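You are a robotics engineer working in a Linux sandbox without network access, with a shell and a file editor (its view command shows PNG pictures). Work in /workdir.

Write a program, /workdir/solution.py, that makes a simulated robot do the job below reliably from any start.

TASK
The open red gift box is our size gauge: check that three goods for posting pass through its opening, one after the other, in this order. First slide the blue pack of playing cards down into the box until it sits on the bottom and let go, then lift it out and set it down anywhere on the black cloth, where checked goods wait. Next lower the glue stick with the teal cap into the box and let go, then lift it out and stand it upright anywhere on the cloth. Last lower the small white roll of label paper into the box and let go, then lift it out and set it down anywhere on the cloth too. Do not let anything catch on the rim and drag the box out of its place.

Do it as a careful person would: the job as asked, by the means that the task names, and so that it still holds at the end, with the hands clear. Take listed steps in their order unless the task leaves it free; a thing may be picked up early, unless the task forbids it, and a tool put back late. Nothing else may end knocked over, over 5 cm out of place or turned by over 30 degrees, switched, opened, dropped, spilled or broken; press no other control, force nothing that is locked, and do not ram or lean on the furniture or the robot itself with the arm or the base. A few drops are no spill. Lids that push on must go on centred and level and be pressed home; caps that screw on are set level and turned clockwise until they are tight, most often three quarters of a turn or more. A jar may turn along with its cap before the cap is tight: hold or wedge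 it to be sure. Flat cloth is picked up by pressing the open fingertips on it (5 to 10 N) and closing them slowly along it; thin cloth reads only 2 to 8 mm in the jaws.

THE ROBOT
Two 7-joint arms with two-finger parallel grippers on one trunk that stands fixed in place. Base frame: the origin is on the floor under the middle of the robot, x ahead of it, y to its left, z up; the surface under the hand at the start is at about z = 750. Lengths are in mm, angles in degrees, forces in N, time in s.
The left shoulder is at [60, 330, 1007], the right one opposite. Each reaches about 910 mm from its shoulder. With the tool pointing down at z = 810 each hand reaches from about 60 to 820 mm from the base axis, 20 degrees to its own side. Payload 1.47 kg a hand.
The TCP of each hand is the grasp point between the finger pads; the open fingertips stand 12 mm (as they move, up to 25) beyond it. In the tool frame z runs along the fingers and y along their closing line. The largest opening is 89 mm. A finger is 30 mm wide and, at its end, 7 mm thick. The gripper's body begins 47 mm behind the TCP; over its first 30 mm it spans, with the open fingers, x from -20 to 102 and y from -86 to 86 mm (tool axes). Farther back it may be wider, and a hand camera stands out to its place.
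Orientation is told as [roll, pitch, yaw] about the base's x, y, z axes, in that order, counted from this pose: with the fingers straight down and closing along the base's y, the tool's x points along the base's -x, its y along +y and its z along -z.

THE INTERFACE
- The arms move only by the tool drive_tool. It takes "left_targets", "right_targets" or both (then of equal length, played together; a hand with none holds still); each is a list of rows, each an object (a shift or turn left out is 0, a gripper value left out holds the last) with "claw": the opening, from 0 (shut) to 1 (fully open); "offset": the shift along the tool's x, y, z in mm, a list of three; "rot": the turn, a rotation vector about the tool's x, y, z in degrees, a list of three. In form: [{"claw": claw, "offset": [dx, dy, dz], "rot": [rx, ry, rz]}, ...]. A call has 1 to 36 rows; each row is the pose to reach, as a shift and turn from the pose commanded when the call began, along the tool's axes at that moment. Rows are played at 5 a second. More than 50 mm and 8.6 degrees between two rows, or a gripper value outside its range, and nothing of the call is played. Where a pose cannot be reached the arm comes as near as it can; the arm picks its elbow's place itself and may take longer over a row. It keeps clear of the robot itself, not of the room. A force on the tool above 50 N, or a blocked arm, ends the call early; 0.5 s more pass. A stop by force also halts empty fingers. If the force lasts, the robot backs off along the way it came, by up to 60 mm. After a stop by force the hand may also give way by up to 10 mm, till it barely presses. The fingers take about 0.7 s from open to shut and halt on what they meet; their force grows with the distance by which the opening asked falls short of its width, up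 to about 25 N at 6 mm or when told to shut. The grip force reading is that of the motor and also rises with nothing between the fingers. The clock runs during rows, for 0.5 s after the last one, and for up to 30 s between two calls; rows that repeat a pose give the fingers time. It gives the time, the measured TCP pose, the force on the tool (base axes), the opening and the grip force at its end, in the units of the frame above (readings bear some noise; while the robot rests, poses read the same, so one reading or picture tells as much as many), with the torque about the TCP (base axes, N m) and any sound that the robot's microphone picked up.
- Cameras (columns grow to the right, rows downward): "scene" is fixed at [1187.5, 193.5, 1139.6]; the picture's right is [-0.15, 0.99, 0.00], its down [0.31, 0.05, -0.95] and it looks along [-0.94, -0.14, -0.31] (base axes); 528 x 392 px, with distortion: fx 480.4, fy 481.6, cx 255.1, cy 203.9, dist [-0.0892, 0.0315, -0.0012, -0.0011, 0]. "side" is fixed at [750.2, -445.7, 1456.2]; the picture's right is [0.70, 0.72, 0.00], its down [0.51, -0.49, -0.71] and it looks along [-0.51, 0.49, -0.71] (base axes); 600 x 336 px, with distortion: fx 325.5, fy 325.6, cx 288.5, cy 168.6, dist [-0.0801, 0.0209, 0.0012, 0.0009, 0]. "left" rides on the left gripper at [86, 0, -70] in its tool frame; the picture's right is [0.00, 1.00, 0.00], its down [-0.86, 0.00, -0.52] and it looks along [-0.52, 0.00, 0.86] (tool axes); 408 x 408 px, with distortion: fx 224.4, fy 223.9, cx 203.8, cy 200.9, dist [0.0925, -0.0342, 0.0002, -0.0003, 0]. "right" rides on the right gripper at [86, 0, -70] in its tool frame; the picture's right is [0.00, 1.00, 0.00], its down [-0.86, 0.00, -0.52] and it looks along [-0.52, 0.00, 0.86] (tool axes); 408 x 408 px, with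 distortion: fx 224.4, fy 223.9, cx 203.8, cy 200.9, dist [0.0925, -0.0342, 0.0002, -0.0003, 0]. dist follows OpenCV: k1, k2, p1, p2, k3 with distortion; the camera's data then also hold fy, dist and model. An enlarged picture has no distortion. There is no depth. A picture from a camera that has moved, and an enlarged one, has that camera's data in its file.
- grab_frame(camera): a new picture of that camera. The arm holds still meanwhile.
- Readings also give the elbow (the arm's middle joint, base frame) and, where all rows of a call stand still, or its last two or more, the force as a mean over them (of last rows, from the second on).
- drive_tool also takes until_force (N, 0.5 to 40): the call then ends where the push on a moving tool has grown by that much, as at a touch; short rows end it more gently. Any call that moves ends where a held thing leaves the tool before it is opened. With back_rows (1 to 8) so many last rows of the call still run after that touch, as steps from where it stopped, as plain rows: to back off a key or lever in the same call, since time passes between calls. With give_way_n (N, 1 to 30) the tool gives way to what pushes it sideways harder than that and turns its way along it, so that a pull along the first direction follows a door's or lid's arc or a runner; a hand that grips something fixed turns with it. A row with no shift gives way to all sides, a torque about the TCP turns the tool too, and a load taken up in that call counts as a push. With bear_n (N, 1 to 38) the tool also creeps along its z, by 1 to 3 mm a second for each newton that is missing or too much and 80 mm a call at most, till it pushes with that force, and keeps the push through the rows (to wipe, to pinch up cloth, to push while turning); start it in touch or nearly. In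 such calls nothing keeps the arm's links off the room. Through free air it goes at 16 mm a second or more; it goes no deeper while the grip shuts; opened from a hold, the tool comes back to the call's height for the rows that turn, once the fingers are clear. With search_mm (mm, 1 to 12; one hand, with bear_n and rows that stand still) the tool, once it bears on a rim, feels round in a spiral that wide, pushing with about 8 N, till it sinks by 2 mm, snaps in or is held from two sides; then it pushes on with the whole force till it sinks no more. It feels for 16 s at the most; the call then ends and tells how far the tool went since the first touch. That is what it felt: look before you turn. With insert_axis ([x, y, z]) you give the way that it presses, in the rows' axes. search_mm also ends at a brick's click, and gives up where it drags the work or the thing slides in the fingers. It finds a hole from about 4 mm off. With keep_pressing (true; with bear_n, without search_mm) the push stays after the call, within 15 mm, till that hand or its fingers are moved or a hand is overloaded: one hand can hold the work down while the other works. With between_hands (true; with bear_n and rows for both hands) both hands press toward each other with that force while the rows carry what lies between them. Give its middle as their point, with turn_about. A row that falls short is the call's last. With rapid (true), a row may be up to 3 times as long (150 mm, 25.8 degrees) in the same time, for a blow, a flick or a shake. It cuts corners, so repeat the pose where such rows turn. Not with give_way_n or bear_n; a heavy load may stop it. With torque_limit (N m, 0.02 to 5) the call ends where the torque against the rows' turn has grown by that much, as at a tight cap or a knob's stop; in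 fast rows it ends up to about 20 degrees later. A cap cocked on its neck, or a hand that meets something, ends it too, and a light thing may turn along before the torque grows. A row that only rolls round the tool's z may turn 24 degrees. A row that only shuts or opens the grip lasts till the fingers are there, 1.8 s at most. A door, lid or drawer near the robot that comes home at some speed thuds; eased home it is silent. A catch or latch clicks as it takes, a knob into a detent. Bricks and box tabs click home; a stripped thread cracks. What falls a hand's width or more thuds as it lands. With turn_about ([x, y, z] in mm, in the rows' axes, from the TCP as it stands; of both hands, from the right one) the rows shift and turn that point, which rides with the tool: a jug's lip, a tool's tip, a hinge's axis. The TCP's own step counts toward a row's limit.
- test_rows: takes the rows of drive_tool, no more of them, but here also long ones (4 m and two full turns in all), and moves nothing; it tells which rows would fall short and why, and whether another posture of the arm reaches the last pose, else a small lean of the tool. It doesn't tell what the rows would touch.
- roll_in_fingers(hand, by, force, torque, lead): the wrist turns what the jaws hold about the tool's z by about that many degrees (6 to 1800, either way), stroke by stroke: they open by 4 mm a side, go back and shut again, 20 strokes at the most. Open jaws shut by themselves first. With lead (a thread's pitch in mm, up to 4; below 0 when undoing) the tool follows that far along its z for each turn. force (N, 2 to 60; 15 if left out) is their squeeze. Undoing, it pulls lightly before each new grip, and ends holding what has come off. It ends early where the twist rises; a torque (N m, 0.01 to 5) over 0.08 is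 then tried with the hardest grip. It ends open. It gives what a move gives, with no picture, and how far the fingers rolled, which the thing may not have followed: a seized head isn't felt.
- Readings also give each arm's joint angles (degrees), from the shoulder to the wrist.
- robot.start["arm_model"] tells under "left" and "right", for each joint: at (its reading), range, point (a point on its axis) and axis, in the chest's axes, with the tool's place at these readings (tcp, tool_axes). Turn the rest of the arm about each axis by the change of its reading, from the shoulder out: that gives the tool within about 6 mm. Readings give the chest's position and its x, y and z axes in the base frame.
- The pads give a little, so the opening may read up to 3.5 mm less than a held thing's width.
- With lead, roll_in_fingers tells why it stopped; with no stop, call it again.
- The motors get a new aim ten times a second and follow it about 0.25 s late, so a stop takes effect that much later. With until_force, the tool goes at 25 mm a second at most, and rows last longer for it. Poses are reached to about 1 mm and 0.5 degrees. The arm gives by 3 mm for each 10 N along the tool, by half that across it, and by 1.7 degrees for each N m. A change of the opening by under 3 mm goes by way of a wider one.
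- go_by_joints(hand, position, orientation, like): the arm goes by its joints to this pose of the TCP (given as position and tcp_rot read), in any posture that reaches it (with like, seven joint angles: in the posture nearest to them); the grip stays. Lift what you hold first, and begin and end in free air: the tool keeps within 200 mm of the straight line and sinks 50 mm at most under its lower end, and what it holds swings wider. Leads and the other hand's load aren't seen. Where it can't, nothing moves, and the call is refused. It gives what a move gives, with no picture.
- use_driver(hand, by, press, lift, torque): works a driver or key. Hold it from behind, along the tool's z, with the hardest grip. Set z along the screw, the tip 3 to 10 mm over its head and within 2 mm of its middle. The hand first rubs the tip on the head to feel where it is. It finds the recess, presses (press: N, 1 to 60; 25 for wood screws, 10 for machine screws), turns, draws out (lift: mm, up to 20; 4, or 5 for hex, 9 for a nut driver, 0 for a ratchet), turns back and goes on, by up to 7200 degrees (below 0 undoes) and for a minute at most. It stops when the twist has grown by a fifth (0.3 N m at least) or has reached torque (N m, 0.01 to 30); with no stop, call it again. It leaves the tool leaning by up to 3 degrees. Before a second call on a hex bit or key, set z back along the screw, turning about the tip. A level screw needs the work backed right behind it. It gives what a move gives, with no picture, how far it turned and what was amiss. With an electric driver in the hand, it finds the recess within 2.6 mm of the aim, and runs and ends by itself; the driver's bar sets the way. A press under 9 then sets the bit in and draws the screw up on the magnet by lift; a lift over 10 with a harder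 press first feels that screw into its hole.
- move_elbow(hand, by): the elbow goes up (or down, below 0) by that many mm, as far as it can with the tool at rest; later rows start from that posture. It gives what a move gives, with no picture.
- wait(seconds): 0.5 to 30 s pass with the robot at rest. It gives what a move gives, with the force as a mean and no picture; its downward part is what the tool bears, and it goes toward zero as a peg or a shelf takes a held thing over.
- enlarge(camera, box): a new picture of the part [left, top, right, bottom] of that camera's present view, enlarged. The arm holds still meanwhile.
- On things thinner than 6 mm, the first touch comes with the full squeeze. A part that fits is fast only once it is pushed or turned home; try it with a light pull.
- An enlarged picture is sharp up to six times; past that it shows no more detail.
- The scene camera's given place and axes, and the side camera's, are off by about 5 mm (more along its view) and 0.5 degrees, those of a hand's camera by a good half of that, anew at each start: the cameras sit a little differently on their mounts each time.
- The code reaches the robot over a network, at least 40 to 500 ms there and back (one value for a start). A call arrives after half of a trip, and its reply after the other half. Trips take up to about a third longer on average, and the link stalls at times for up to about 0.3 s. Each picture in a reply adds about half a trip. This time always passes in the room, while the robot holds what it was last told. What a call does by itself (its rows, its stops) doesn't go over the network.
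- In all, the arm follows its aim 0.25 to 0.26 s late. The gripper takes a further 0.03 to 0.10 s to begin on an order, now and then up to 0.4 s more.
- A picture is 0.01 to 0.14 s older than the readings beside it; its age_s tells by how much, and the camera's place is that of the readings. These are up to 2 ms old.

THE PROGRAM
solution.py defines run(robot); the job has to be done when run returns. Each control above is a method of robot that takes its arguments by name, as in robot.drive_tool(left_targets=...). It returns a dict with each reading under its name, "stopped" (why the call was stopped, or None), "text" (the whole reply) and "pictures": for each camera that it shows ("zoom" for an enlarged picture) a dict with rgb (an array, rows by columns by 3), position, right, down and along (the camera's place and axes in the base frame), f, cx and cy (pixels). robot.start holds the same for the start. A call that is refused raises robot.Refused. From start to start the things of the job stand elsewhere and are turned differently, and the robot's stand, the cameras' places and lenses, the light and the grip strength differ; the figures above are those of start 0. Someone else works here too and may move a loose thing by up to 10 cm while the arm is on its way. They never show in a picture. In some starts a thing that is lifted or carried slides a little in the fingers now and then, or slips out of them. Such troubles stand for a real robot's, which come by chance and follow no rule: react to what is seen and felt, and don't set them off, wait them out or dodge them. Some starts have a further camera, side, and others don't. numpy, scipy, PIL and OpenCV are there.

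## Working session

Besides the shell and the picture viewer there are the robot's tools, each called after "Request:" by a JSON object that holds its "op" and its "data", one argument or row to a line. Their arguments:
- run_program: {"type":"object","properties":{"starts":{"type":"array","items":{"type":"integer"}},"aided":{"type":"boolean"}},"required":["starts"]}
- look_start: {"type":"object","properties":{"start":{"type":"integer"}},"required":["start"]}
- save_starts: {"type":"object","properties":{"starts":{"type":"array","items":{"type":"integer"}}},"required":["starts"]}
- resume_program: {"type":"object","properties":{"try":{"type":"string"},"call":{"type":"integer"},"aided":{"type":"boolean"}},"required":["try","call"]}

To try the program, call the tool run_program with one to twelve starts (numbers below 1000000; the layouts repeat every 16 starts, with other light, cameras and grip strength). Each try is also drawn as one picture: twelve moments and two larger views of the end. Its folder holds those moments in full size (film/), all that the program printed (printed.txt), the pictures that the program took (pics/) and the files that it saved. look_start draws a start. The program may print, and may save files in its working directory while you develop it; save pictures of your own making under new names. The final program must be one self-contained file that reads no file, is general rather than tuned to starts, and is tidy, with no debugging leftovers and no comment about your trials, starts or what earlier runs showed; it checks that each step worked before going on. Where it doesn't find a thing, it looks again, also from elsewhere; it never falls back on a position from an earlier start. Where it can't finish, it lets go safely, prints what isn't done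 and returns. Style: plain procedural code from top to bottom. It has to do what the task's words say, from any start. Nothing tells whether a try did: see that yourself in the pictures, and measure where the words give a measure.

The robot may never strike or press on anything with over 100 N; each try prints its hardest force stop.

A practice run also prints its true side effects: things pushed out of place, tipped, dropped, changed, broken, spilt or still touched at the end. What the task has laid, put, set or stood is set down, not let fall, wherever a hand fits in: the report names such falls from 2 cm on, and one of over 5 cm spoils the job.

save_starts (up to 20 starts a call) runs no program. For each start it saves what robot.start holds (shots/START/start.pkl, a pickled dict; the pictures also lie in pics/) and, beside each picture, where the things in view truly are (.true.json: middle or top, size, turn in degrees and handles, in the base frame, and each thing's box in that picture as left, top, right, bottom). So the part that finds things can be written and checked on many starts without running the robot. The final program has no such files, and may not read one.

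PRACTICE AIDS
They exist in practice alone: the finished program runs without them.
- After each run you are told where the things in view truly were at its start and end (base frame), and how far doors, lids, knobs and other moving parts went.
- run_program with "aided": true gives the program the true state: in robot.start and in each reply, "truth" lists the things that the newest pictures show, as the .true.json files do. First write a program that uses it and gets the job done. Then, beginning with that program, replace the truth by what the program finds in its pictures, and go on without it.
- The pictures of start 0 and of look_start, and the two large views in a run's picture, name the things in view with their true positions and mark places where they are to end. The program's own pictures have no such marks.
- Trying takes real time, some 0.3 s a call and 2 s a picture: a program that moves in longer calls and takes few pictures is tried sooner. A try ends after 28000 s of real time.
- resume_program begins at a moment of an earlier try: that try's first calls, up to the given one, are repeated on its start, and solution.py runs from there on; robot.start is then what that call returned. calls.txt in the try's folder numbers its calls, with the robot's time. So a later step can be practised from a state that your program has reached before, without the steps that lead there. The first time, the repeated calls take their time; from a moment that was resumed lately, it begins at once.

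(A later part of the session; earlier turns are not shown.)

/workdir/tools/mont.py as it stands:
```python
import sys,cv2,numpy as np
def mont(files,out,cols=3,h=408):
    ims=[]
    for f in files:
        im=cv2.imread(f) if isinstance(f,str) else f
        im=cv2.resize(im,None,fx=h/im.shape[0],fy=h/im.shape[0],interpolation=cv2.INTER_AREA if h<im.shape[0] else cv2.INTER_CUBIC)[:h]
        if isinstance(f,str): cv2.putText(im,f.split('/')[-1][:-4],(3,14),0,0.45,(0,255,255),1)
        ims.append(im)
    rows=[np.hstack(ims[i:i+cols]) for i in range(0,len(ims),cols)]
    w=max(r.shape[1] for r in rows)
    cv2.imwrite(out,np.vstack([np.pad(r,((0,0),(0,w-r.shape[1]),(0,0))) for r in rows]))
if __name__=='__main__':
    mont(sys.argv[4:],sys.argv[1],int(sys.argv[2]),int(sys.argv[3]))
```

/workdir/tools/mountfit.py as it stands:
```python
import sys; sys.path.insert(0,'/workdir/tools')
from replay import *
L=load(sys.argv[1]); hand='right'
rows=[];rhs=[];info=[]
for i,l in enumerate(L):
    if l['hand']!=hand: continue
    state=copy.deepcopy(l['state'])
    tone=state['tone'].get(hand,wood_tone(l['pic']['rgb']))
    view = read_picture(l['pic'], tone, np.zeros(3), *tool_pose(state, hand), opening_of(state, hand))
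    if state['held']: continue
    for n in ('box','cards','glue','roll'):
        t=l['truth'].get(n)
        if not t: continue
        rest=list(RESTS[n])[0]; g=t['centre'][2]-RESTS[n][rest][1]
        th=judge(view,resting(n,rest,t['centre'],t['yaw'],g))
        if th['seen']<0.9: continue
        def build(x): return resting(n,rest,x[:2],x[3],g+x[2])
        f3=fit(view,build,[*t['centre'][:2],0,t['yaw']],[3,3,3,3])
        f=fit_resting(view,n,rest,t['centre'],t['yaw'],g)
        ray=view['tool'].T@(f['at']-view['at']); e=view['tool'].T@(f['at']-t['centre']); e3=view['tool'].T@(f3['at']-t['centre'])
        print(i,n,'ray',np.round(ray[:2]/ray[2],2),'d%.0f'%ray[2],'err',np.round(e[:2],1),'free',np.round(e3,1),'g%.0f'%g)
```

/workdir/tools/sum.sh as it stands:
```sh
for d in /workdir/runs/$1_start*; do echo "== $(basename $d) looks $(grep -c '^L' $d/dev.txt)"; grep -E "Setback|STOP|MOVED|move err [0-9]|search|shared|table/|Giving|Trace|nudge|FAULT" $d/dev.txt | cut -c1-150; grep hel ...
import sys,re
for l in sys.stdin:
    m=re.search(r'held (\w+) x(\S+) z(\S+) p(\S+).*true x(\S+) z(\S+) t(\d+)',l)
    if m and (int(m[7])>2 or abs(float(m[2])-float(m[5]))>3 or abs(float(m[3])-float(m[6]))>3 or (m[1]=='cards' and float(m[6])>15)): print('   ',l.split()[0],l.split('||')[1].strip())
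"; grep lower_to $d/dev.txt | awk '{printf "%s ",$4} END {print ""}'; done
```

Request:
{"op": "run_program", "data": {
  "starts": [4,5,6,7,8,9,10,11],
  "aided": true
}}

```text
start 4: the program ran to its end; ended at 248 s after 141 calls; force stops 0; side effects: none; picture: runs/007_start4/film.png
truly, at the start (base frame, mm): pack of cards middle [400.0, 2.0, 759.0], turned -107.0 degrees; gift box top [459.0, 142.0, 754.0], turned 71.0 degrees; work cloth middle [667.0, -189.0, 751.0]; glue stick middle [378.0, -498.0, 798.0], turned 27.0 degrees; gift box middle [459.0, 142.0, 771.0], turned 71.0 degrees; thermal label roll middle [289.0, 136.0, 766.0], turned -66.0 degrees; checked sticker pack middle [706.0, 140.0, 777.0], turned -135.0 degrees; star sticker book middle [714.0, 139.0, 775.0], turned -135.0 degrees; rosebud sticker pack middle [715.0, 153.0, 777.0], turned -135.0 degrees; posy sticker pack middle [718.0, 146.0, 778.0], turned -135.0 degrees; tulip sticker pack middle [716.0, 158.0, 776.0], turned -135.0 degrees; pebble sticker pack middle [727.0, 103.0, 783.0], turned -135.0 degrees; night sticker pack middle [714.0, 165.0, 771.0], turned -135.0 degrees; lilac sticker pack middle [711.0, 168.0, 769.0], turned -135.0 degrees; pond sticker pack middle [711.0, 170.0, 769.0], turned -135.0 degrees; sprig sticker pack middle [720.0, 153.0, 776.0], turned -135.0 degrees
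truly, at the end (base frame, mm): pack of cards middle [609.0, -299.0, 761.0], turned -162.0 degrees; gift box top [459.0, 142.0, 754.0], turned 71.0 degrees; work cloth middle [667.0, -189.0, 751.0]; glue stick middle [621.0, -160.0, 800.0], turned 98.0 degrees; gift box middle [459.0, 142.0, 771.0], turned 71.0 degrees; thermal label roll middle [579.0, -42.0, 767.0], turned -140.0 degrees; rosy sticker pack middle [738.0, 89.0, 789.0], turned -135.0 degrees; landscape sticker pack middle [742.0, 96.0, 788.0], turned -135.0 degrees; pebble sticker pack middle [727.0, 103.0, 783.0], turned -135.0 degrees; bunny sticker book middle [754.0, 99.0, 779.0], turned -135.0 degrees; bear sticker book middle [739.0, 114.0, 777.0], turned -135.0 degrees; checked sticker pack middle [706.0, 140.0, 777.0], turned -135.0 degrees; toadstool sticker book middle [726.0, 127.0, 776.0], turned -135.0 degrees; bunny sticker pack middle [733.0, 134.0, 784.0], turned -135.0 degrees; vine sticker pack middle [771.0, 97.0, 785.0], turned -135.0 degrees; pen case lid middle [761.0, -96.0, 772.0], turned to -0.0 degrees (shut 0.0, open 115.0)
truly, parts that move: pen case lid turns from 0 (shut) to 115 (open) degrees: -0 at the start, -0 to -0 on the way, -0 at the end; resin lamp switch slides from 0 (shut) to 12 (open) mm: 0 at the start, 0 to 0 on the way, 0 at the end; resin lamp drawer slides from 0 (shut) to 105 (open) mm: 0 at the start, 0 to 0 on the way, 0 at the end
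All three goods have passed through the box and wait on the cloth.

start 5: the program ran to its end; ended at 268 s after 129 calls; force stops 0; side effects: none; picture: runs/007_start5/film.png
truly, at the start (base frame, mm): pack of cards middle [246.0, 16.0, 759.0], turned -77.0 degrees; gift box top [387.0, 194.0, 754.0], turned 168.0 degrees; work cloth middle [617.0, -89.0, 751.0]; glue stick middle [322.0, -80.0, 798.0], turned -70.0 degrees; gift box middle [387.0, 194.0, 771.0], turned 168.0 degrees; thermal label roll middle [297.0, 313.0, 766.0], turned 48.0 degrees; checked sticker pack middle [656.0, 240.0, 777.0], turned -135.0 degrees; rosebud sticker pack middle [665.0, 253.0, 777.0], turned -135.0 degrees; tulip sticker pack middle [666.0, 258.0, 776.0], turned -135.0 degrees; posy sticker pack middle [668.0, 246.0, 778.0], turned -135.0 degrees; star sticker book middle [665.0, 239.0, 775.0], turned -135.0 degrees; pond sticker pack middle [661.0, 270.0, 769.0], turned -135.0 degrees; lilac sticker pack middle [661.0, 268.0, 769.0], turned -135.0 degrees; night sticker pack middle [664.0, 265.0, 771.0], turned -135.0 degrees; bunny sticker pack middle [683.0, 234.0, 784.0], turned -135.0 degrees; pebble sticker pack middle [677.0, 203.0, 783.0], turned -135.0 degrees
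truly, at the end (base frame, mm): pack of cards middle [570.0, 25.0, 761.0], turned -166.0 degrees; gift box top [387.0, 194.0, 754.0], turned 168.0 degrees; work cloth middle [617.0, -89.0, 751.0]; glue stick middle [564.0, -115.0, 800.0], turned -94.0 degrees; gift box middle [387.0, 194.0, 771.0], turned 168.0 degrees; thermal label roll middle [645.0, -219.0, 767.0], turned -4.0 degrees; pen case lid middle [711.0, 4.0, 772.0], turned to -0.0 degrees (shut 0.0, open 115.0); pen case middle [711.0, 4.0, 757.0], turned -90.0 degrees; sponge middle [785.0, -450.0, 766.0]; open-fronted desk box middle [869.0, -37.0, 782.0], turned -91.0 degrees; resin lamp drawer middle [911.0, -310.0, 769.0], slid to 0.0 (shut 0.0, open 105.0); resin curing lamp middle [940.0, -310.0, 786.0], turned -90.0 degrees; wide moss washi tape middle [840.0, 97.0, 809.0], turned -95.0 degrees; filled resin mould middle [890.0, -450.0, 756.0], turned -90.0 degrees; narrow plain washi tape middle [825.0, 120.0, 798.0], turned -133.0 degrees; wide leaf washi tape middle [815.0, 134.0, 807.0], turned -80.0 degrees
truly, parts that move: pen case lid turns from 0 (shut) to 115 (open) degrees: -0 at the start, -0 to -0 on the way, -0 at the end; resin lamp drawer slides from 0 (shut) to 105 (open) mm: 0 at the start, 0 to 0 on the way, 0 at the end
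All three goods have passed through the box and wait on the cloth.

start 6: the program ran to its end; ended at 316 s after 152 calls; force stops 0; side effects: none; picture: runs/007_start6/film.png
truly, at the start (base frame, mm): pack of cards middle [411.0, -112.0, 759.0], turned 115.0 degrees; gift box top [463.0, 74.0, 754.0], turned 171.0 degrees; work cloth middle [717.0, -189.0, 751.0]; glue stick middle [394.0, -229.0, 798.0], turned 79.0 degrees; gift box middle [463.0, 74.0, 771.0], turned 171.0 degrees; thermal label roll middle [353.0, 410.0, 766.0], turned -95.0 degrees
truly, at the end (base frame, mm): pack of cards middle [661.0, -305.0, 761.0], turned 137.0 degrees; gift box top [463.0, 74.0, 754.0], turned 171.0 degrees; work cloth middle [717.0, -189.0, 751.0]; glue stick middle [671.0, -160.0, 800.0], turned 59.0 degrees; gift box middle [463.0, 74.0, 771.0], turned 171.0 degrees; thermal label roll middle [631.0, -39.0, 767.0], turned -108.0 degrees; pen case lid middle [811.0, -96.0, 772.0], turned to -0.0 degrees (shut 0.0, open 115.0); pen case middle [811.0, -96.0, 757.0], turned -90.0 degrees; rosy sticker pack middle [788.0, 89.0, 789.0], turned -135.0 degrees; pebble sticker pack middle [777.0, 103.0, 783.0], turned -135.0 degrees; landscape sticker pack middle [792.0, 96.0, 788.0], turned -135.0 degrees; checked sticker pack middle [756.0, 140.0, 777.0], turned -135.0 degrees; vine sticker pack middle [821.0, 97.0, 785.0], turned -135.0 degrees; star sticker book middle [764.0, 139.0, 775.0], turned -135.0 degrees; bunny sticker pack middle [783.0, 134.0, 784.0], turned -135.0 degrees; posy sticker pack middle [768.0, 146.0, 778.0], turned -135.0 degrees
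truly, parts that move: pen case lid turns from 0 (shut) to 115 (open) degrees: -0 at the start, -0 to -0 on the way, -0 at the end; resin lamp drawer slides from 0 (shut) to 105 (open) mm: 0 at the start, 0 to 0 on the way, 0 at the end
All three goods have passed through the box and wait on the cloth.

start 7: the program ran to its end; ended at 238 s after 126 calls; force stops 0; side effects: none; picture: runs/007_start7/film.png
truly, at the start (base frame, mm): pack of cards middle [455.0, -193.0, 759.0], turned 55.0 degrees; gift box top [313.0, 60.0, 754.0], turned 30.0 degrees; work cloth middle [667.0, -139.0, 751.0]; glue stick middle [320.0, -336.0, 798.0], turned -106.0 degrees; gift box middle [313.0, 60.0, 771.0], turned 30.0 degrees; thermal label roll middle [337.0, 174.0, 766.0], turned -10.0 degrees; checked sticker pack middle [706.0, 190.0, 777.0], turned -135.0 degrees; star sticker book middle [714.0, 189.0, 775.0], turned -135.0 degrees; rosebud sticker pack middle [715.0, 203.0, 777.0], turned -135.0 degrees; posy sticker pack middle [718.0, 196.0, 778.0], turned -135.0 degrees; tulip sticker pack middle [716.0, 208.0, 776.0], turned -135.0 degrees; pebble sticker pack middle [727.0, 153.0, 783.0], turned -135.0 degrees; night sticker pack middle [714.0, 215.0, 771.0], turned -135.0 degrees; lilac sticker pack middle [711.0, 218.0, 769.0], turned -135.0 degrees; sprig sticker pack middle [720.0, 203.0, 776.0], turned -135.0 degrees; pond sticker pack middle [711.0, 220.0, 769.0], turned -135.0 degrees
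truly, at the end (base frame, mm): pack of cards middle [610.0, -250.0, 761.0], turned -7.0 degrees; gift box top [313.0, 60.0, 754.0], turned 30.0 degrees; work cloth middle [667.0, -139.0, 751.0]; glue stick middle [620.0, -109.0, 800.0], turned -99.0 degrees; gift box middle [313.0, 60.0, 771.0], turned 30.0 degrees; thermal label roll middle [585.0, 15.0, 767.0], turned -136.0 degrees; rosy sticker pack middle [738.0, 139.0, 789.0], turned -135.0 degrees; landscape sticker pack middle [742.0, 146.0, 788.0], turned -135.0 degrees; pebble sticker pack middle [727.0, 153.0, 783.0], turned -135.0 degrees; bunny sticker book middle [754.0, 149.0, 779.0], turned -135.0 degrees; bear sticker book middle [739.0, 164.0, 777.0], turned -135.0 degrees; checked sticker pack middle [706.0, 190.0, 777.0], turned -135.0 degrees; toadstool sticker book middle [726.0, 177.0, 776.0], turned -135.0 degrees; bunny sticker pack middle [733.0, 184.0, 784.0], turned -135.0 degrees; vine sticker pack middle [771.0, 147.0, 785.0], turned -135.0 degrees; star sticker book middle [714.0, 189.0, 775.0], turned -135.0 degrees
truly, parts that move: pen case lid turns from 0 (shut) to 115 (open) degrees: -0 at the start, -0 to -0 on the way, -0 at the end; resin lamp drawer slides from 0 (shut) to 105 (open) mm: 0 at the start, 0 to 0 on the way, 0 at the end
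All three goods have passed through the box and wait on the cloth.

start 8: the program ran to its end; ended at 194 s after 115 calls; force stops 0; side effects: none; picture: runs/007_start8/film.png
truly, at the start (base frame, mm): pack of cards middle [457.0, -300.0, 759.0], turned -59.0 degrees; gift box top [491.0, 147.0, 754.0], turned 93.0 degrees; work cloth middle [667.0, -189.0, 751.0]; glue stick middle [301.0, -91.0, 798.0], turned 11.0 degrees; gift box middle [491.0, 147.0, 771.0], turned 93.0 degrees; thermal label roll middle [380.0, 159.0, 766.0], turned -32.0 degrees
truly, at the end (base frame, mm): pack of cards middle [610.0, -301.0, 761.0], turned -132.0 degrees; gift box top [491.0, 147.0, 754.0], turned 93.0 degrees; work cloth middle [667.0, -189.0, 751.0]; glue stick middle [619.0, -162.0, 800.0], turned -1.0 degrees; gift box middle [491.0, 147.0, 771.0], turned 93.0 degrees; thermal label roll middle [576.0, -36.0, 767.0], turned -15.0 degrees; rosy sticker pack middle [738.0, 89.0, 789.0], turned -135.0 degrees; pebble sticker pack middle [727.0, 103.0, 783.0], turned -135.0 degrees; landscape sticker pack middle [742.0, 96.0, 788.0], turned -135.0 degrees; checked sticker pack middle [706.0, 140.0, 777.0], turned -135.0 degrees; star sticker book middle [714.0, 139.0, 775.0], turned -135.0 degrees; toadstool sticker book middle [726.0, 127.0, 776.0], turned -135.0 degrees; pen case lid middle [761.0, -96.0, 772.0], turned to -0.0 degrees (shut 0.0, open 115.0); bear sticker book middle [739.0, 114.0, 777.0], turned -135.0 degrees; bunny sticker pack middle [733.0, 134.0, 784.0], turned -135.0 degrees; posy sticker pack middle [718.0, 146.0, 778.0], turned -135.0 degrees
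truly, parts that move: pen case lid turns from 0 (shut) to 115 (open) degrees: -0 at the start, -0 to -0 on the way, -0 at the end; resin lamp switch slides from 0 (shut) to 12 (open) mm: 0 at the start, 0 to 0 on the way, 0 at the end; resin lamp drawer slides from 0 (shut) to 105 (open) mm: 0 at the start, 0 to 0 on the way, 0 at the end
All three goods have passed through the box and wait on the cloth.

start 9: the program ran to its end; ended at 470 s after 232 calls; force stops 0; side effects: none; picture: runs/007_start9/film.png
truly, at the start (base frame, mm): pack of cards middle [389.0, -237.0, 759.0], turned 69.0 degrees; gift box top [538.0, 305.0, 754.0], turned -12.0 degrees; work cloth middle [767.0, -139.0, 751.0]; glue stick middle [581.0, -340.0, 798.0], turned 156.0 degrees; gift box middle [538.0, 305.0, 771.0], turned -12.0 degrees; thermal label roll middle [507.0, 430.0, 766.0], turned -6.0 degrees
truly, at the end (base frame, mm): pack of cards middle [721.0, -250.0, 761.0], turned 82.0 degrees; gift box top [538.0, 305.0, 754.0], turned -12.0 degrees; work cloth middle [767.0, -139.0, 751.0]; glue stick middle [670.0, 21.0, 800.0], turned -129.0 degrees; gift box middle [538.0, 305.0, 771.0], turned -12.0 degrees; thermal label roll middle [704.0, -105.0, 767.0], turned -56.0 degrees; pen case lid middle [861.0, -46.0, 772.0], turned to -0.0 degrees (shut 0.0, open 115.0); pen case middle [861.0, -46.0, 757.0], turned -90.0 degrees; rosy sticker pack middle [838.0, 139.0, 789.0], turned -135.0 degrees; landscape sticker pack middle [842.0, 146.0, 788.0], turned -135.0 degrees; pebble sticker pack middle [827.0, 153.0, 783.0], turned -135.0 degrees; bunny sticker book middle [854.0, 149.0, 779.0], turned -135.0 degrees; memo flag pack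 middle [891.0, 76.0, 751.0], turned -161.0 degrees; bear sticker book middle [839.0, 164.0, 777.0], turned -135.0 degrees; vine sticker pack middle [871.0, 147.0, 785.0], turned -135.0 degrees; eraser middle [939.0, -30.0, 756.0], turned -72.0 degrees
truly, parts that move: pen case lid turns from 0 (shut) to 115 (open) degrees: -0 at the start, -0 to -0 on the way, -0 at the end; resin lamp drawer slides from 0 (shut) to 105 (open) mm: 0 at the start, 0 to 0 on the way, 0 at the end
All three goods have passed through the box and wait on the cloth.

start 10: the program ran to its end; ended at 369 s after 206 calls; force stops 0; side effects: gift box was pushed out of place; picture: runs/007_start10/film.png
truly, at the start (base frame, mm): pack of cards middle [453.0, -255.0, 759.0], turned 35.0 degrees; gift box top [409.0, 71.0, 754.0], turned -64.0 degrees; work cloth middle [717.0, -189.0, 751.0]; glue stick middle [349.0, -211.0, 798.0], turned 53.0 degrees; gift box middle [409.0, 71.0, 771.0], turned -64.0 degrees; thermal label roll middle [456.0, 431.0, 766.0], turned 103.0 degrees
truly, at the end (base frame, mm): pack of cards middle [660.0, -296.0, 761.0], turned 79.0 degrees; gift box top [345.0, 299.0, 754.0], turned -68.0 degrees; work cloth middle [717.0, -189.0, 751.0]; glue stick middle [634.0, -42.0, 800.0], turned -86.0 degrees; gift box middle [345.0, 299.0, 771.0], turned -68.0 degrees; thermal label roll middle [690.0, -165.0, 767.0], turned -30.0 degrees; pen case lid middle [811.0, -96.0, 772.0], turned to -0.0 degrees (shut 0.0, open 115.0); pen case middle [811.0, -96.0, 757.0], turned -90.0 degrees; eraser middle [889.0, -80.0, 756.0], turned -72.0 degrees; mini memo pad middle [912.0, -78.0, 755.0], turned -72.0 degrees; mini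 glue bottle middle [878.0, -33.0, 761.0], turned -156.0 degrees; open-fronted desk box middle [969.0, -137.0, 782.0], turned -91.0 degrees; wide cloud washi tape middle [962.0, -38.0, 829.0], turned -72.0 degrees; memo block middle [875.0, -9.0, 752.0], turned -164.0 degrees; wide moss washi tape middle [940.0, -3.0, 809.0], turned -95.0 degrees; memo flag pack middle [841.0, 26.0, 751.0], turned -161.0 degrees
truly, parts that move: pen case lid turns from 0 (shut) to 115 (open) degrees: -0 at the start, -0 to -0 on the way, -0 at the end
All three goods have passed through the box and wait on the cloth.

start 11: the program ran to its end; ended at 248 s after 133 calls; force stops 0; side effects: none; picture: runs/007_start11/film.png
truly, at the start (base frame, mm): pack of cards middle [322.0, -67.0, 759.0], turned -159.0 degrees; gift box top [462.0, 162.0, 754.0], turned -85.0 degrees; work cloth middle [667.0, -139.0, 751.0]; glue stick middle [289.0, -391.0, 798.0], turned 40.0 degrees; gift box middle [462.0, 162.0, 771.0], turned -85.0 degrees; thermal label roll middle [488.0, 445.0, 766.0], turned 8.0 degrees; checked sticker pack middle [706.0, 190.0, 777.0], turned -135.0 degrees; rosebud sticker pack middle [715.0, 203.0, 777.0], turned -135.0 degrees; tulip sticker pack middle [716.0, 208.0, 776.0], turned -135.0 degrees; pond sticker pack middle [711.0, 220.0, 769.0], turned -135.0 degrees; lilac sticker pack middle [711.0, 218.0, 769.0], turned -135.0 degrees; night sticker pack middle [714.0, 215.0, 771.0], turned -135.0 degrees; posy sticker pack middle [718.0, 196.0, 778.0], turned -135.0 degrees; star sticker book middle [714.0, 189.0, 775.0], turned -135.0 degrees; sprig sticker pack middle [720.0, 203.0, 776.0], turned -135.0 degrees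; bunny sticker pack middle [733.0, 184.0, 784.0], turned -135.0 degrees
truly, at the end (base frame, mm): pack of cards middle [614.0, -244.0, 761.0], turned -126.0 degrees; gift box top [462.0, 162.0, 754.0], turned -85.0 degrees; work cloth middle [667.0, -139.0, 751.0]; glue stick middle [623.0, -104.0, 800.0], turned 100.0 degrees; gift box middle [462.0, 162.0, 771.0], turned -85.0 degrees; thermal label roll middle [576.0, 14.0, 767.0], turned -136.0 degrees; rosy sticker pack middle [738.0, 139.0, 789.0], turned -135.0 degrees; pebble sticker pack middle [727.0, 153.0, 783.0], turned -135.0 degrees; landscape sticker pack middle [742.0, 146.0, 788.0], turned -135.0 degrees; checked sticker pack middle [706.0, 190.0, 777.0], turned -135.0 degrees; bear sticker book middle [739.0, 164.0, 777.0], turned -135.0 degrees; bunny sticker book middle [754.0, 149.0, 779.0], turned -135.0 degrees; toadstool sticker book middle [726.0, 177.0, 776.0], turned -135.0 degrees; bunny sticker pack middle [733.0, 184.0, 784.0], turned -135.0 degrees; star sticker book middle [714.0, 189.0, 775.0], turned -135.0 degrees; vine sticker pack middle [771.0, 147.0, 785.0], turned -135.0 degrees
truly, parts that move: pen case lid turns from 0 (shut) to 115 (open) degrees: -0 at the start, -0 to -0 on the way, -0 at the end; resin lamp switch slides from 0 (shut) to 12 (open) mm: 0 at the start, 0 to 0 on the way, 0 at the end
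All three goods have passed through the box and wait on the cloth.
```

```bash
cd /workdir; sh tools/sum.sh 007
```

```text
== 007_start10 looks 51
   #19 STOP 37.4 stopped in row 7 (right hand): the held thing left the tool; the commanded pose is now the
Setback: the pack of cards slipped out of the fingers
   search cards -> None 
   MOVED box [409.0, 71.0, 771.0] -> [391.0, 148.0, 771.0] -68.0 0
   MOVED box [391.0, 148.0, 771.0] -> [369.0, 225.0, 771.0] -69.0 0
   MOVED box [369.0, 225.0, 771.0] -> [345.0, 299.0, 771.0] -68.0 0
Setback: there is no room for the glue stick
   #75 move err 9.6 [379.  -0. 854.] [123.4, 54.3, -90.7, 123.2, 58.9, 71.5, 4.6]
   #76 move err 5.6 [379.  -0. 854.] [123.2, 54.2, -90.0, 123.5, 59.3, 70.6, 3.7]
   #80 STOP 136.4 stopped in row 6 (right hand): the held thing left the tool; the commanded pose is now the
   search glue -> None 
   plan glue box -> left shared/upright yaw58 tilt-25 open49 v11.9
   #103 STOP 183.4 stopped in row 7 (left hand): the held thing left the tool; the commanded pose is now the 
Setback: the glue stick slipped out of the fingers
   #104 move err 3.6 [ 393.  -58. 1010.] [12.7, 8.7, 39.3, 102.0, -5.7, 71.6, -93.5]
   MOVED glue [351.0, -62.0, 763.0] -> [316.0, -41.0, 762.0] 153.0 90
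   search glue -> None 
   plan glue box -> left shared/upright yaw63 tilt-25 open49 v14.4
   plan glue box -> left shared/upright yaw63 tilt-25 open49 v14.5
    L19 held glue x0.6 z25.7 p0.0 [fit x-1.2 z55.3 p16.7 f0.95] (true x1.1 z65.7 t0)
    L20 held glue x0.6 z25.7 p0.0 [fit x0.8 z55.6 p10.2 f0.93] (true x0.9 z65.0 t1)
    L21 held glue x0.6 z25.7 p0.0 [fit x-0.4 z55.5 p12.4 f0.93] (true x1.4 z65.2 t1)
    L22 held glue x0.6 z25.7 p0.0 [fit x5.0 z54.9 p0.9 f0.89] (true x1.1 z65.2 t1)
0.1 -0.9 28.1 1.2 -0.2 -1.2 0.1 -1.0 
== 007_start11 looks 37
   search glue -> None 
0.0 -0.6 0.0 -1.1 0.1 -0.7 
== 007_start4 looks 43
   search glue -> None 
   search roll -> None 
   #98 move err 3.5 [ 280. -560. 1040.] [67.1, 50.8, -135.4, 131.4, 33.1, 90.2, -35.0]
0.0 -0.5 -0.2 -0.9 -0.2 -1.2 
== 007_start5 looks 34
   search cards -> None 
    L9 held cards x-1.7 z18.9 p-0.3 [fit x-1.7 z18.9 p-0.3 f1.00] (true x-0.9 z17.6 t0)
-1.2 -0.8 0.0 -0.7 1.4 -0.6 
== 007_start6 looks 40
   #8 move err 3.6 [ 609. -282. 1010.] [63.6, 47.4, -89.1, 88.4, 47.2, 90.2, -29.3]
   #17 move err 3.8 [ 294.   96. 1010.] [23.8, -30.1, 17.1, 136.2, 8.8, 72.9, -8.8]
   search roll -> None 
   #83 move err 3.8 [462.  74. 877.] [97.1, 46.3, -68.0, 98.2, 46.3, 68.4, -64.4]
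   #152 move err 4.9 [611. -92. 970.] [38.9, 64.3, -10.7, 17.7, 9.9, 98.0, 107.4]
0.4 -0.8 0.0 -0.7 0.2 -0.8 
== 007_start7 looks 35
   search box -> None 
0.2 -0.6 0.0 -0.7 0.1 -0.9 
== 007_start8 looks 30
   #20 move err 4.4 [491. 146. 837.] [84.3, 59.4, -60.2, 75.9, 51.3, 73.2, 19.1]
0.0 -0.7 0.0 -1.0 0.4 -0.7 
== 007_start9 looks 55
   #4 move err 4.5 [ 280. -560. 1040.] [6.6, -43.7, -37.2, 132.5, -25.1, 85.5, -83.4]
   plan cards cloth -> left shared/flat yaw258 tilt0 open77 v6.3
Setback: the pack of cards could not be lowered into its place
   #99 STOP 208.1 stopped in row 13 (right hand): the held thing left the tool; the commanded pose is now th
   search cards -> None 
   plan glue box -> right shared/upright yaw165 tilt0 open49 v14.5
   #135 STOP 274.6 stopped in row 6 (right hand): the held thing left the tool; the commanded pose is now the
Setback: the glue stick slipped out of the fingers
   search glue -> None 
   plan roll cloth -> left shared/lying yaw78 tilt0 open55 v13.9
   plan roll cloth -> left shared/lying yaw80 tilt0 open55 v13.9
    L19 held cards x1.7 z19.3 p-1.2 [fit x1.7 z19.3 p-1.2 f0.99] (true x1.8 z12.4 t0)
    L20 held cards x1.7 z19.3 p-1.2 [fit x1.5 z19.2 p-1.4 f0.99] (true x1.9 z12.8 t1)
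    L21 held cards x1.7 z19.3 p-1.2 [fit x1.8 z18.8 p-1.3 f0.99] (true x1.8 z12.2 t1)
    L22 held cards x1.7 z19.3 p-1.2 [fit x1.6 z19.3 p-1.6 f1.00] (true x1.2 z13.1 t1)
    L23 held cards x1.7 z19.3 p-1.2 [fit x1.9 z19.0 p-1.4 f0.99] (true x1.6 z12.5 t1)
    L24 held cards x1.7 z19.3 p-1.2 [fit x1.7 z19.1 p-1.5 f1.00] (true x2.1 z13.0 t1)
    L28 held cards x-0.6 z19.0 p-1.4 [fit x-0.6 z19.0 p-1.4 f1.00] (true x-0.4 z12.5 t0)
    L29 held cards x-0.6 z19.0 p-1.4 [fit x-0.4 z19.1 p-1.4 f1.00] (true x0.1 z12.5 t1)
0.2 0.3 None None None None None -6.4 30.3 0.0 -1.0 0.0 0.1 -1.0 
```

```bash
cd /workdir; sed -n 8,62p runs/007_start10/dev.txt | cut -c1-175; echo; sed -n 60,85p runs/007_start10/calls.txt | cut -c1-200
```

```text
   calibrate right cards -> None [-4.1  0.4  1.1]
   plan cards box -> right box/flat yaw125 tilt0 open89 v14.4
L6 #11 23s r [420, -210, 898] w89 | box 1,-0 -1° | cards 0,1 -0° | glue -2,3
   plan cards box -> right box/flat yaw125 tilt0 open89 v14.5
L7 #13 25s r [453, -254, 902] w89 | box 1,-0 -1° | cards -1,3 -0° | glue -3,4
   #19 STOP 37.4 stopped in row 7 (right hand): the held thing left the tool; the commanded pose is now the
Setback: the pack of cards slipped out of the fingers
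L8 #22 42s r [443, -187, 1010] w0 | cards 0,1 1° | glue -3,2
   search cards -> None 
   plan cards box -> right box/flat yaw125 tilt0 open89 v14.4
L9 #24 44s r [420, -213, 900] w88 | box 1,-0 -1° | cards -0,1 1° | glue -2,2
   plan cards box -> right box/flat yaw125 tilt0 open89 v14.5
L10 #26 46s r [453, -254, 900] w88 | box 0,0 -1° | cards -1,3 1° | glue -3,3
L11 #33 59s r [408, 72, 837] w66 | box -0,0 0° || held cards x0.2 z13.4 p0.0 [fit x-0.1 z14.2 p0.1 f1.00] (true x1.0 z13.7 t1)
   lower_to_touch right -> 0.1 
L12 #40 71s r [360, 48, 900] w81 | box -1,0 0° | cards -1,1 0°
   bring cards box -> None 
   plan cards cloth -> right cloth/flat yaw206 tilt0 open77 v6.3
L13 #42 73s r [360, 48, 900] w77 | box 0,0 0° | cards -1,0 0°
L14 #44 76s r [409, 73, 900] w77 | box -0,-0 0° | cards -3,-1 0°
L15 #51 89s r [662, -295, 836] w66 || held cards x-1.1 z12.8 p0.0 [fit x-0.1 z13.5 p-0.9 f0.99] (true x0.0 z12.5 t0)
   lower_to_touch right -> -0.9 
L16 #58 101s r [610, -286, 901] w86 | cards 0,1 -1° | glue -6,2
   bring cards cloth -> None 
   plan glue box -> right box/upright yaw180 tilt0 open49 v14.5
L17 #60 104s r [288, -207, 901] w48 | glue -0,1
L18 #62 106s r [348, -211, 898] w48 | glue -1,1
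L19 #68 118s r [408, 71, 886] w24 | box -0,-0 0° || held glue x0.6 z25.7 p0.0 [fit x-1.2 z55.3 p16.7 f0.95] (true x1.1 z65.7 t0)
   MOVED box [409.0, 71.0, 771.0] -> [391.0, 148.0, 771.0] -68.0 0
L20 #70 120s r [390, 148, 885] w24 | box 1,-0 1° || held glue x0.6 z25.7 p0.0 [fit x0.8 z55.6 p10.2 f0.93] (true x0.9 z65.0 t1)
   MOVED box [391.0, 148.0, 771.0] -> [369.0, 225.0, 771.0] -69.0 0
L21 #72 122s r [369, 224, 886] w24 | box -0,1 0° || held glue x0.6 z25.7 p0.0 [fit x-0.4 z55.5 p12.4 f0.93] (true x1.4 z65.2 t1)
   MOVED box [369.0, 225.0, 771.0] -> [345.0, 299.0, 771.0] -68.0 0
Setback: there is no room for the glue stick
L22 #74 125s r [378, 0, 885] w24 || held glue x0.6 z25.7 p0.0 [fit x5.0 z54.9 p0.9 f0.89] (true x1.1 z65.2 t1)
   #75 move err 9.6 [379.  -0. 854.] [123.4, 54.3, -90.7, 123.2, 58.9, 71.5, 4.6]
   #76 move err 5.6 [379.  -0. 854.] [123.2, 54.2, -90.0, 123.5, 59.3, 70.6, 3.7]
   lower_to_touch right -> 28.1 
   #80 STOP 136.4 stopped in row 6 (right hand): the held thing left the tool; the commanded pose is now the
L23 #83 141s r [329, 46, 1010] w0 | box -1,2 -0° | glue/lying -1,-2 -90°
   search glue -> None 
   plan glue box -> left box/upright yaw65 tilt-25 open49 v14.3
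L24 #86 149s l [349, 357, 916] w89 | box -0,-2 0° | roll 3,2 1°
L25 #88 155s l [339, 240, 916] w89 | box -2,3 -1°
L26 #90 158s l [351, 375, 913] w89 | box -3,1 0° | glue/lying -14,-27 83° | roll 1,0 -1°
   calibrate left glue -> None [-2.6  1.3  2.9]
   plan glue box -> left shared/upright yaw58 tilt-25 open49 v11.9
L27 #92 165s l [364, -41, 899] w49 | glue/lying -1,-0 90°
   plan glue box -> left box/upright yaw65 tilt-25 open49 v10.4
L28 #94 167s l [374, -13, 901] w49 | glue/lying -1,-0 90°
   plan glue box -> left box/upright yaw65 tilt-25 open49 v10.5
L29 #96 170s l [351, -64, 900] w49 | glue/lying -1,-0 -90°
   #103 STOP 183.4 stopped in row 7 (left hand): the held thing left the tool; the commanded pose is now the 
Setback: the glue stick slipped out of the fingers
   #104 move err 3.6 [ 393.  -58. 1010.] [12.7, 8.7, 39.3, 102.0, -5.7, 71.6, -93.5]

60 104.1 s grab_frame
61 106.2 s drive_tool
62 106.2 s grab_frame
63 108.2 s drive_tool
64 111.2 s drive_tool
65 112.8 s drive_tool
66 114.8 s drive_tool
67 117.8 s drive_tool
68 118.0 s grab_frame
69 120.0 s drive_tool
70 120.2 s grab_frame
71 122.3 s drive_tool
72 122.4 s grab_frame
73 125.4 s drive_tool
74 125.5 s grab_frame
75 127.5 s drive_tool
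76 129.3 s drive_tool
77 131.1 s drive_tool
78 132.3 s drive_tool
79 134.2 s drive_tool
80 136.4 s drive_tool
81 138.2 s drive_tool
82 140.8 s drive_tool
83 140.9 s grab_frame
84 146.2 s drive_tool
85 148.8 s drive_tool
```

```bash
cd /workdir; python3 tools/replay.py 007_start10 17r 18r 19r 20r 21r 23r 24 25
```

```text
17 {'glue': ['upright', 1.0, 0.97, 0.0, 0.99]}
18 {'glue': ['upright', 1.0, 0.94, 0.0, 0.87]}
19 {'box': ['flat', 0.95, 0.91, 0.04, 0.96]}
20 {'box': ['flat', 0.95, 0.91, 0.04, 0.96]}
21 {'box': ['flat', 0.95, 0.91, 0.04, 0.94]}
23 {'glue': ['lying', 1.0, 0.86, 0.0, 0.97], 'box': ['flat', 1.0, 0.86, 0.0, 1.0]}
24 {'box': ['flat', 0.91, 0.91, 0.0, 0.97], 'roll': ['lying', 1.0, 0.97, 0.0, 0.96]}
25 {'box': ['flat', 0.9, 0.91, 0.15, 0.86]}
```

View /workdir/out/a.png

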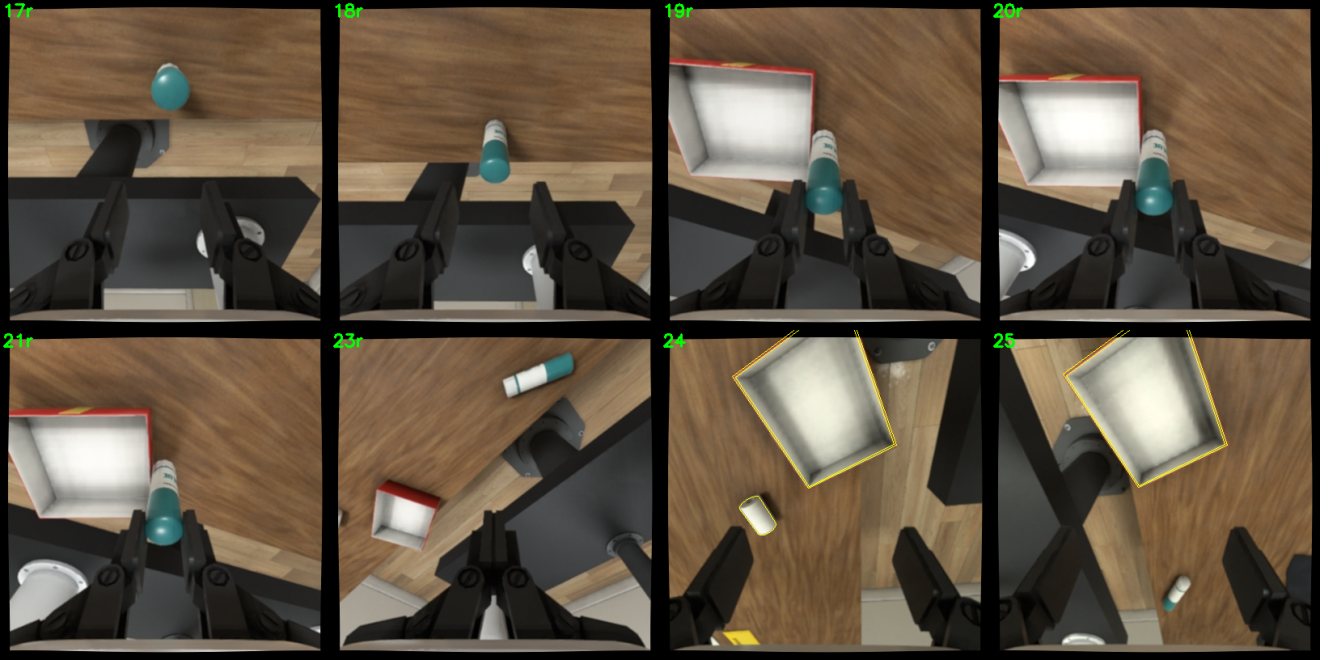

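```bash
cd /workdir; sed -n 3,62p runs/007_start9/dev.txt | cut -c1-165 | grep -v "plan\|L2[1-4]"; grep -h calibrate runs/007*/dev.txt | awk '{print $2,$3,$6,$7,$8,$9}' | tr '\n' ';'
```

```text
L2 #3 8s r [703, -184, 1019] w89 | glue 3,-1
   #4 move err 4.5 [ 280. -560. 1040.] [6.6, -43.7, -37.2, 132.5, -25.1, 85.5, -83.4]
L3 #6 17s l [537, 361, 914] w89 | box 1,2 0° | roll 2,-1 2°
L4 #8 24s l [538, 249, 916] w89 | box -1,-2 0°
L5 #10 27s l [541, 378, 914] w89 | box -1,2 0° | roll -1,-0 1°
   calibrate left cards -> None [ 2.9  1.1 -6. ]
L6 #12 33s l [342, -215, 901] w89 | cards -0,0 0°
L7 #14 35s l [390, -238, 899] w89 | cards -1,0 -0°
L8 #20 49s l [536, 304, 836] w66 | box -1,1 -0° || held cards x0.8 z13.5 p0.0 [fit x0.7 z15.2 p-0.9 f1.00] (true x0.6 z13.4 t0)
   lower_to_touch left -> 0.2 
L9 #27 62s l [528, 253, 900] w80 | box -0,2 0° | cards -1,2 -0°
   bring cards box -> None 
L10 #29 65s l [525, 254, 900] w77 | box -1,2 0° | cards -1,2 -0°
L11 #31 68s l [537, 309, 900] w77 | box -1,1 -0° | cards -1,-2 -0° | roll -1,1 1°
L12 #37 80s l [431, -6, 838] w66 || held cards x-0.1 z13.6 p0.0 [fit x-1.9 z14.5 p0.4 f0.99] (true x-1.0 z13.1 t0)
   lower_to_touch left -> 0.3 
L13 #44 93s l [384, -34, 900] w86 | cards 0,1 -0°
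L14 #48 105s r [467, -47, 915] w89 | cards 3,-1 -0° | glue 5,-6
L15 #50 112s r [394, 36, 915] w89 | cards -2,1 0°
L16 #52 115s r [476, -61, 916] w89 | cards -3,4 -0°
   calibrate right cards -> None [ 1.1 -0.9  5.7]
L17 #54 120s r [384, -36, 900] w89 | cards -0,-1 -0°
L18 #56 122s r [429, -7, 899] w89 | cards -0,-0 -0°
L19 #63 136s r [714, -250, 838] w66 || held cards x1.7 z19.3 p-1.2 [fit x1.7 z19.3 p-1.2 f0.99] (true x1.8 z12.4 t0)
L20 #66 141s r [719, -249, 842] w66 || held cards x1.7 z19.3 p-1.2 [fit x1.5 z19.2 p-1.4 f0.99] (true x1.9 z12.8 t1)
   lower_to_touch right -> None 
   lower_to_touch right -> None 
   lower_to_touch right -> None 
   lower_to_touch right -> None 
   lower_to_touch right -> None 
Setback: the pack of cards could not be lowered into its place
   #99 STOP 208.1 stopped in row 13 (right hand): the held thing left the tool; the commanded pose is now th
L25 #102 212s r [399, -48, 1011] w0 | cards -0,-1 1°
   search cards -> None 
L26 #104 215s r [410, -35, 900] w89 | cards -0,-2 0°
L27 #106 218s r [458, -11, 899] w89 | cards 1,-1 0°
L28 #112 230s r [721, -249, 838] w66 || held cards x-0.6 z19.0 p-1.4 [fit x-0.6 z19.0 p-1.4 f1.00] (true x-0.4 z12.5 t0)
L29 #115 235s r [721, -250, 842] w66 || held cards x-0.6 z19.0 p-1.4 [fit x-0.4 z19.1 p-1.4 f1.00] (true x0.1 z12.5 t1)
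   lower_to_touch right -> -6.4 
L30 #122 248s r [667, -241, 900] w86 | cards 0,1 -0°
   bring cards cloth -> None 
L31 #124 252s r [533, -332, 901] w48 | glue -1,1
L32 #126 255s r [582, -340, 900] w48 | glue 1,1
L33 #132 268s r [431, 0, 886] w25 || held glue x-0.5 z24.7 p0.0 [fit x-1.7 z30.6 p-1.7 f0.96] (true x0.1 z24.0 t0)
   lower_to_touch right -> 30.3 
   #135 STOP 274.6 stopped in row 6 (right hand): the held thing left the tool; the commanded pose is now the
right cards [-4.1 0.4 1.1] ;left glue [-2.6 1.3 2.9] ;right cards [-3.8 0.9 -0.4] ;left roll [-3.5 3.3 3.6] ;right cards [ 2.8 0.5 -2.9];left roll [-0.5 1.5 6. ];right cards [ 2. -1.3 -3.3];left cards [ 1.9 2.2 -1.4];left cards [ 1.1 0.4 -0.6];right cards [-1.3 -1.9 -3.3] ;right cards [-1.7 -1.3 -1.1] ;left roll [-4.3 1.8 -0.6] ;right cards [-3.2 -1. 2. ];left cards [ 2.9 1.1 -6.;right cards [ 1.1 -0.9 5.7];
```

```bash
cd /workdir; python3 tools/mountfit.py 007_start9 | sort -k2,2 -s | head -20; python3 tools/replay.py 007_start9 4 5 6 19 19c 28 30 31m
```

```text
0 cards ray [-0.27 -0.25] d409 err [-3.8  1. ] free [-4.8 -0.   5.4] g750
14 cards ray [-0.14 -0.  ] d225 err [-2.3  1.4] free [-2.2  1.3  1.9] g750
15 cards ray [-0.15  0.01] d224 err [-1.8  0.8] free [-1.9  0.8  2.4] g750
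16 cards ray [-0.73 -0.  ] d226 err [-6.  -0.3] free [-9.1 -0.3  6.8] g750
17 cards ray [-0.16  0.  ] d210 err [-1.5  1.1] free [-2.1  1.1  3.4] g750
18 cards ray [-0.42  0.  ] d209 err [-2.9  1.1] free [-3.4  1.   4.4] g750
25 cards ray [-0.05  0.03] d321 err [-1.6  2.2] free [-1.8  2.2  1.5] g750
26 cards ray [-0.16 -0.01] d210 err [-1.6  1.3] free [-1.6  1.4  3.7] g750
27 cards ray [-0.42  0.  ] d209 err [-2.6  1.2] free [-2.8  1.2  3.8] g750
30 cards ray [-0.15  0.01] d208 err [-0.6  0.4] free [-0.7  0.2 -5.5] g752
0 glue ray [-0.83 -0.56] d370 err [-7.5 -0.6] free [-3.8  1.7 -3.9] g750
2 glue ray [-0.26 -0.68] d290 err [-2.9  0.7] free [-3.2 -0.   0.9] g750
31 glue ray [-0.24 -0.02] d172 err [-2.7  0.4] free [-4.1 -0.1  3.8] g750
32 glue ray [-0.53  0.01] d171 err [-3.8  0.4] free [-4.9  0.3  2.3] g750
34 glue ray [-0.06  0.  ] d279 err [-2.3  1.1] free [-2.   0.5 -2.8] g750
51 roll ray [-0.17  0.  ] d203 err [-2.1  0.5] free [-1.6  0.5 -2.2] g750
52 roll ray [-0.44  0.01] d202 err [-1.7  0.5] free [-0.9  0.5 -2.1] g750
54 roll ray [-0.16 -0.  ] d204 err [-1.8 -0.2] free [-1.6 -0.2 -2. ] g752
4 {'box': ['flat', 1.0, 0.84, 0.0, 0.99]}
5 {'box': ['flat', 1.0, 0.77, 0.0, 1.0], 'roll': ['lying', 1.0, 0.99, 0.0, 1.0]}
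6 {'cards': ['flat', 1.0, 0.99, 0.0, 0.96]}
19 {}
19 {}
28 {}
30 {'cards': ['flat', 1.0, 1.0, 0.0, 1.0]}
31 {'glue': ['upright', 1.0, 0.74, 0.0, 1.0]}
```

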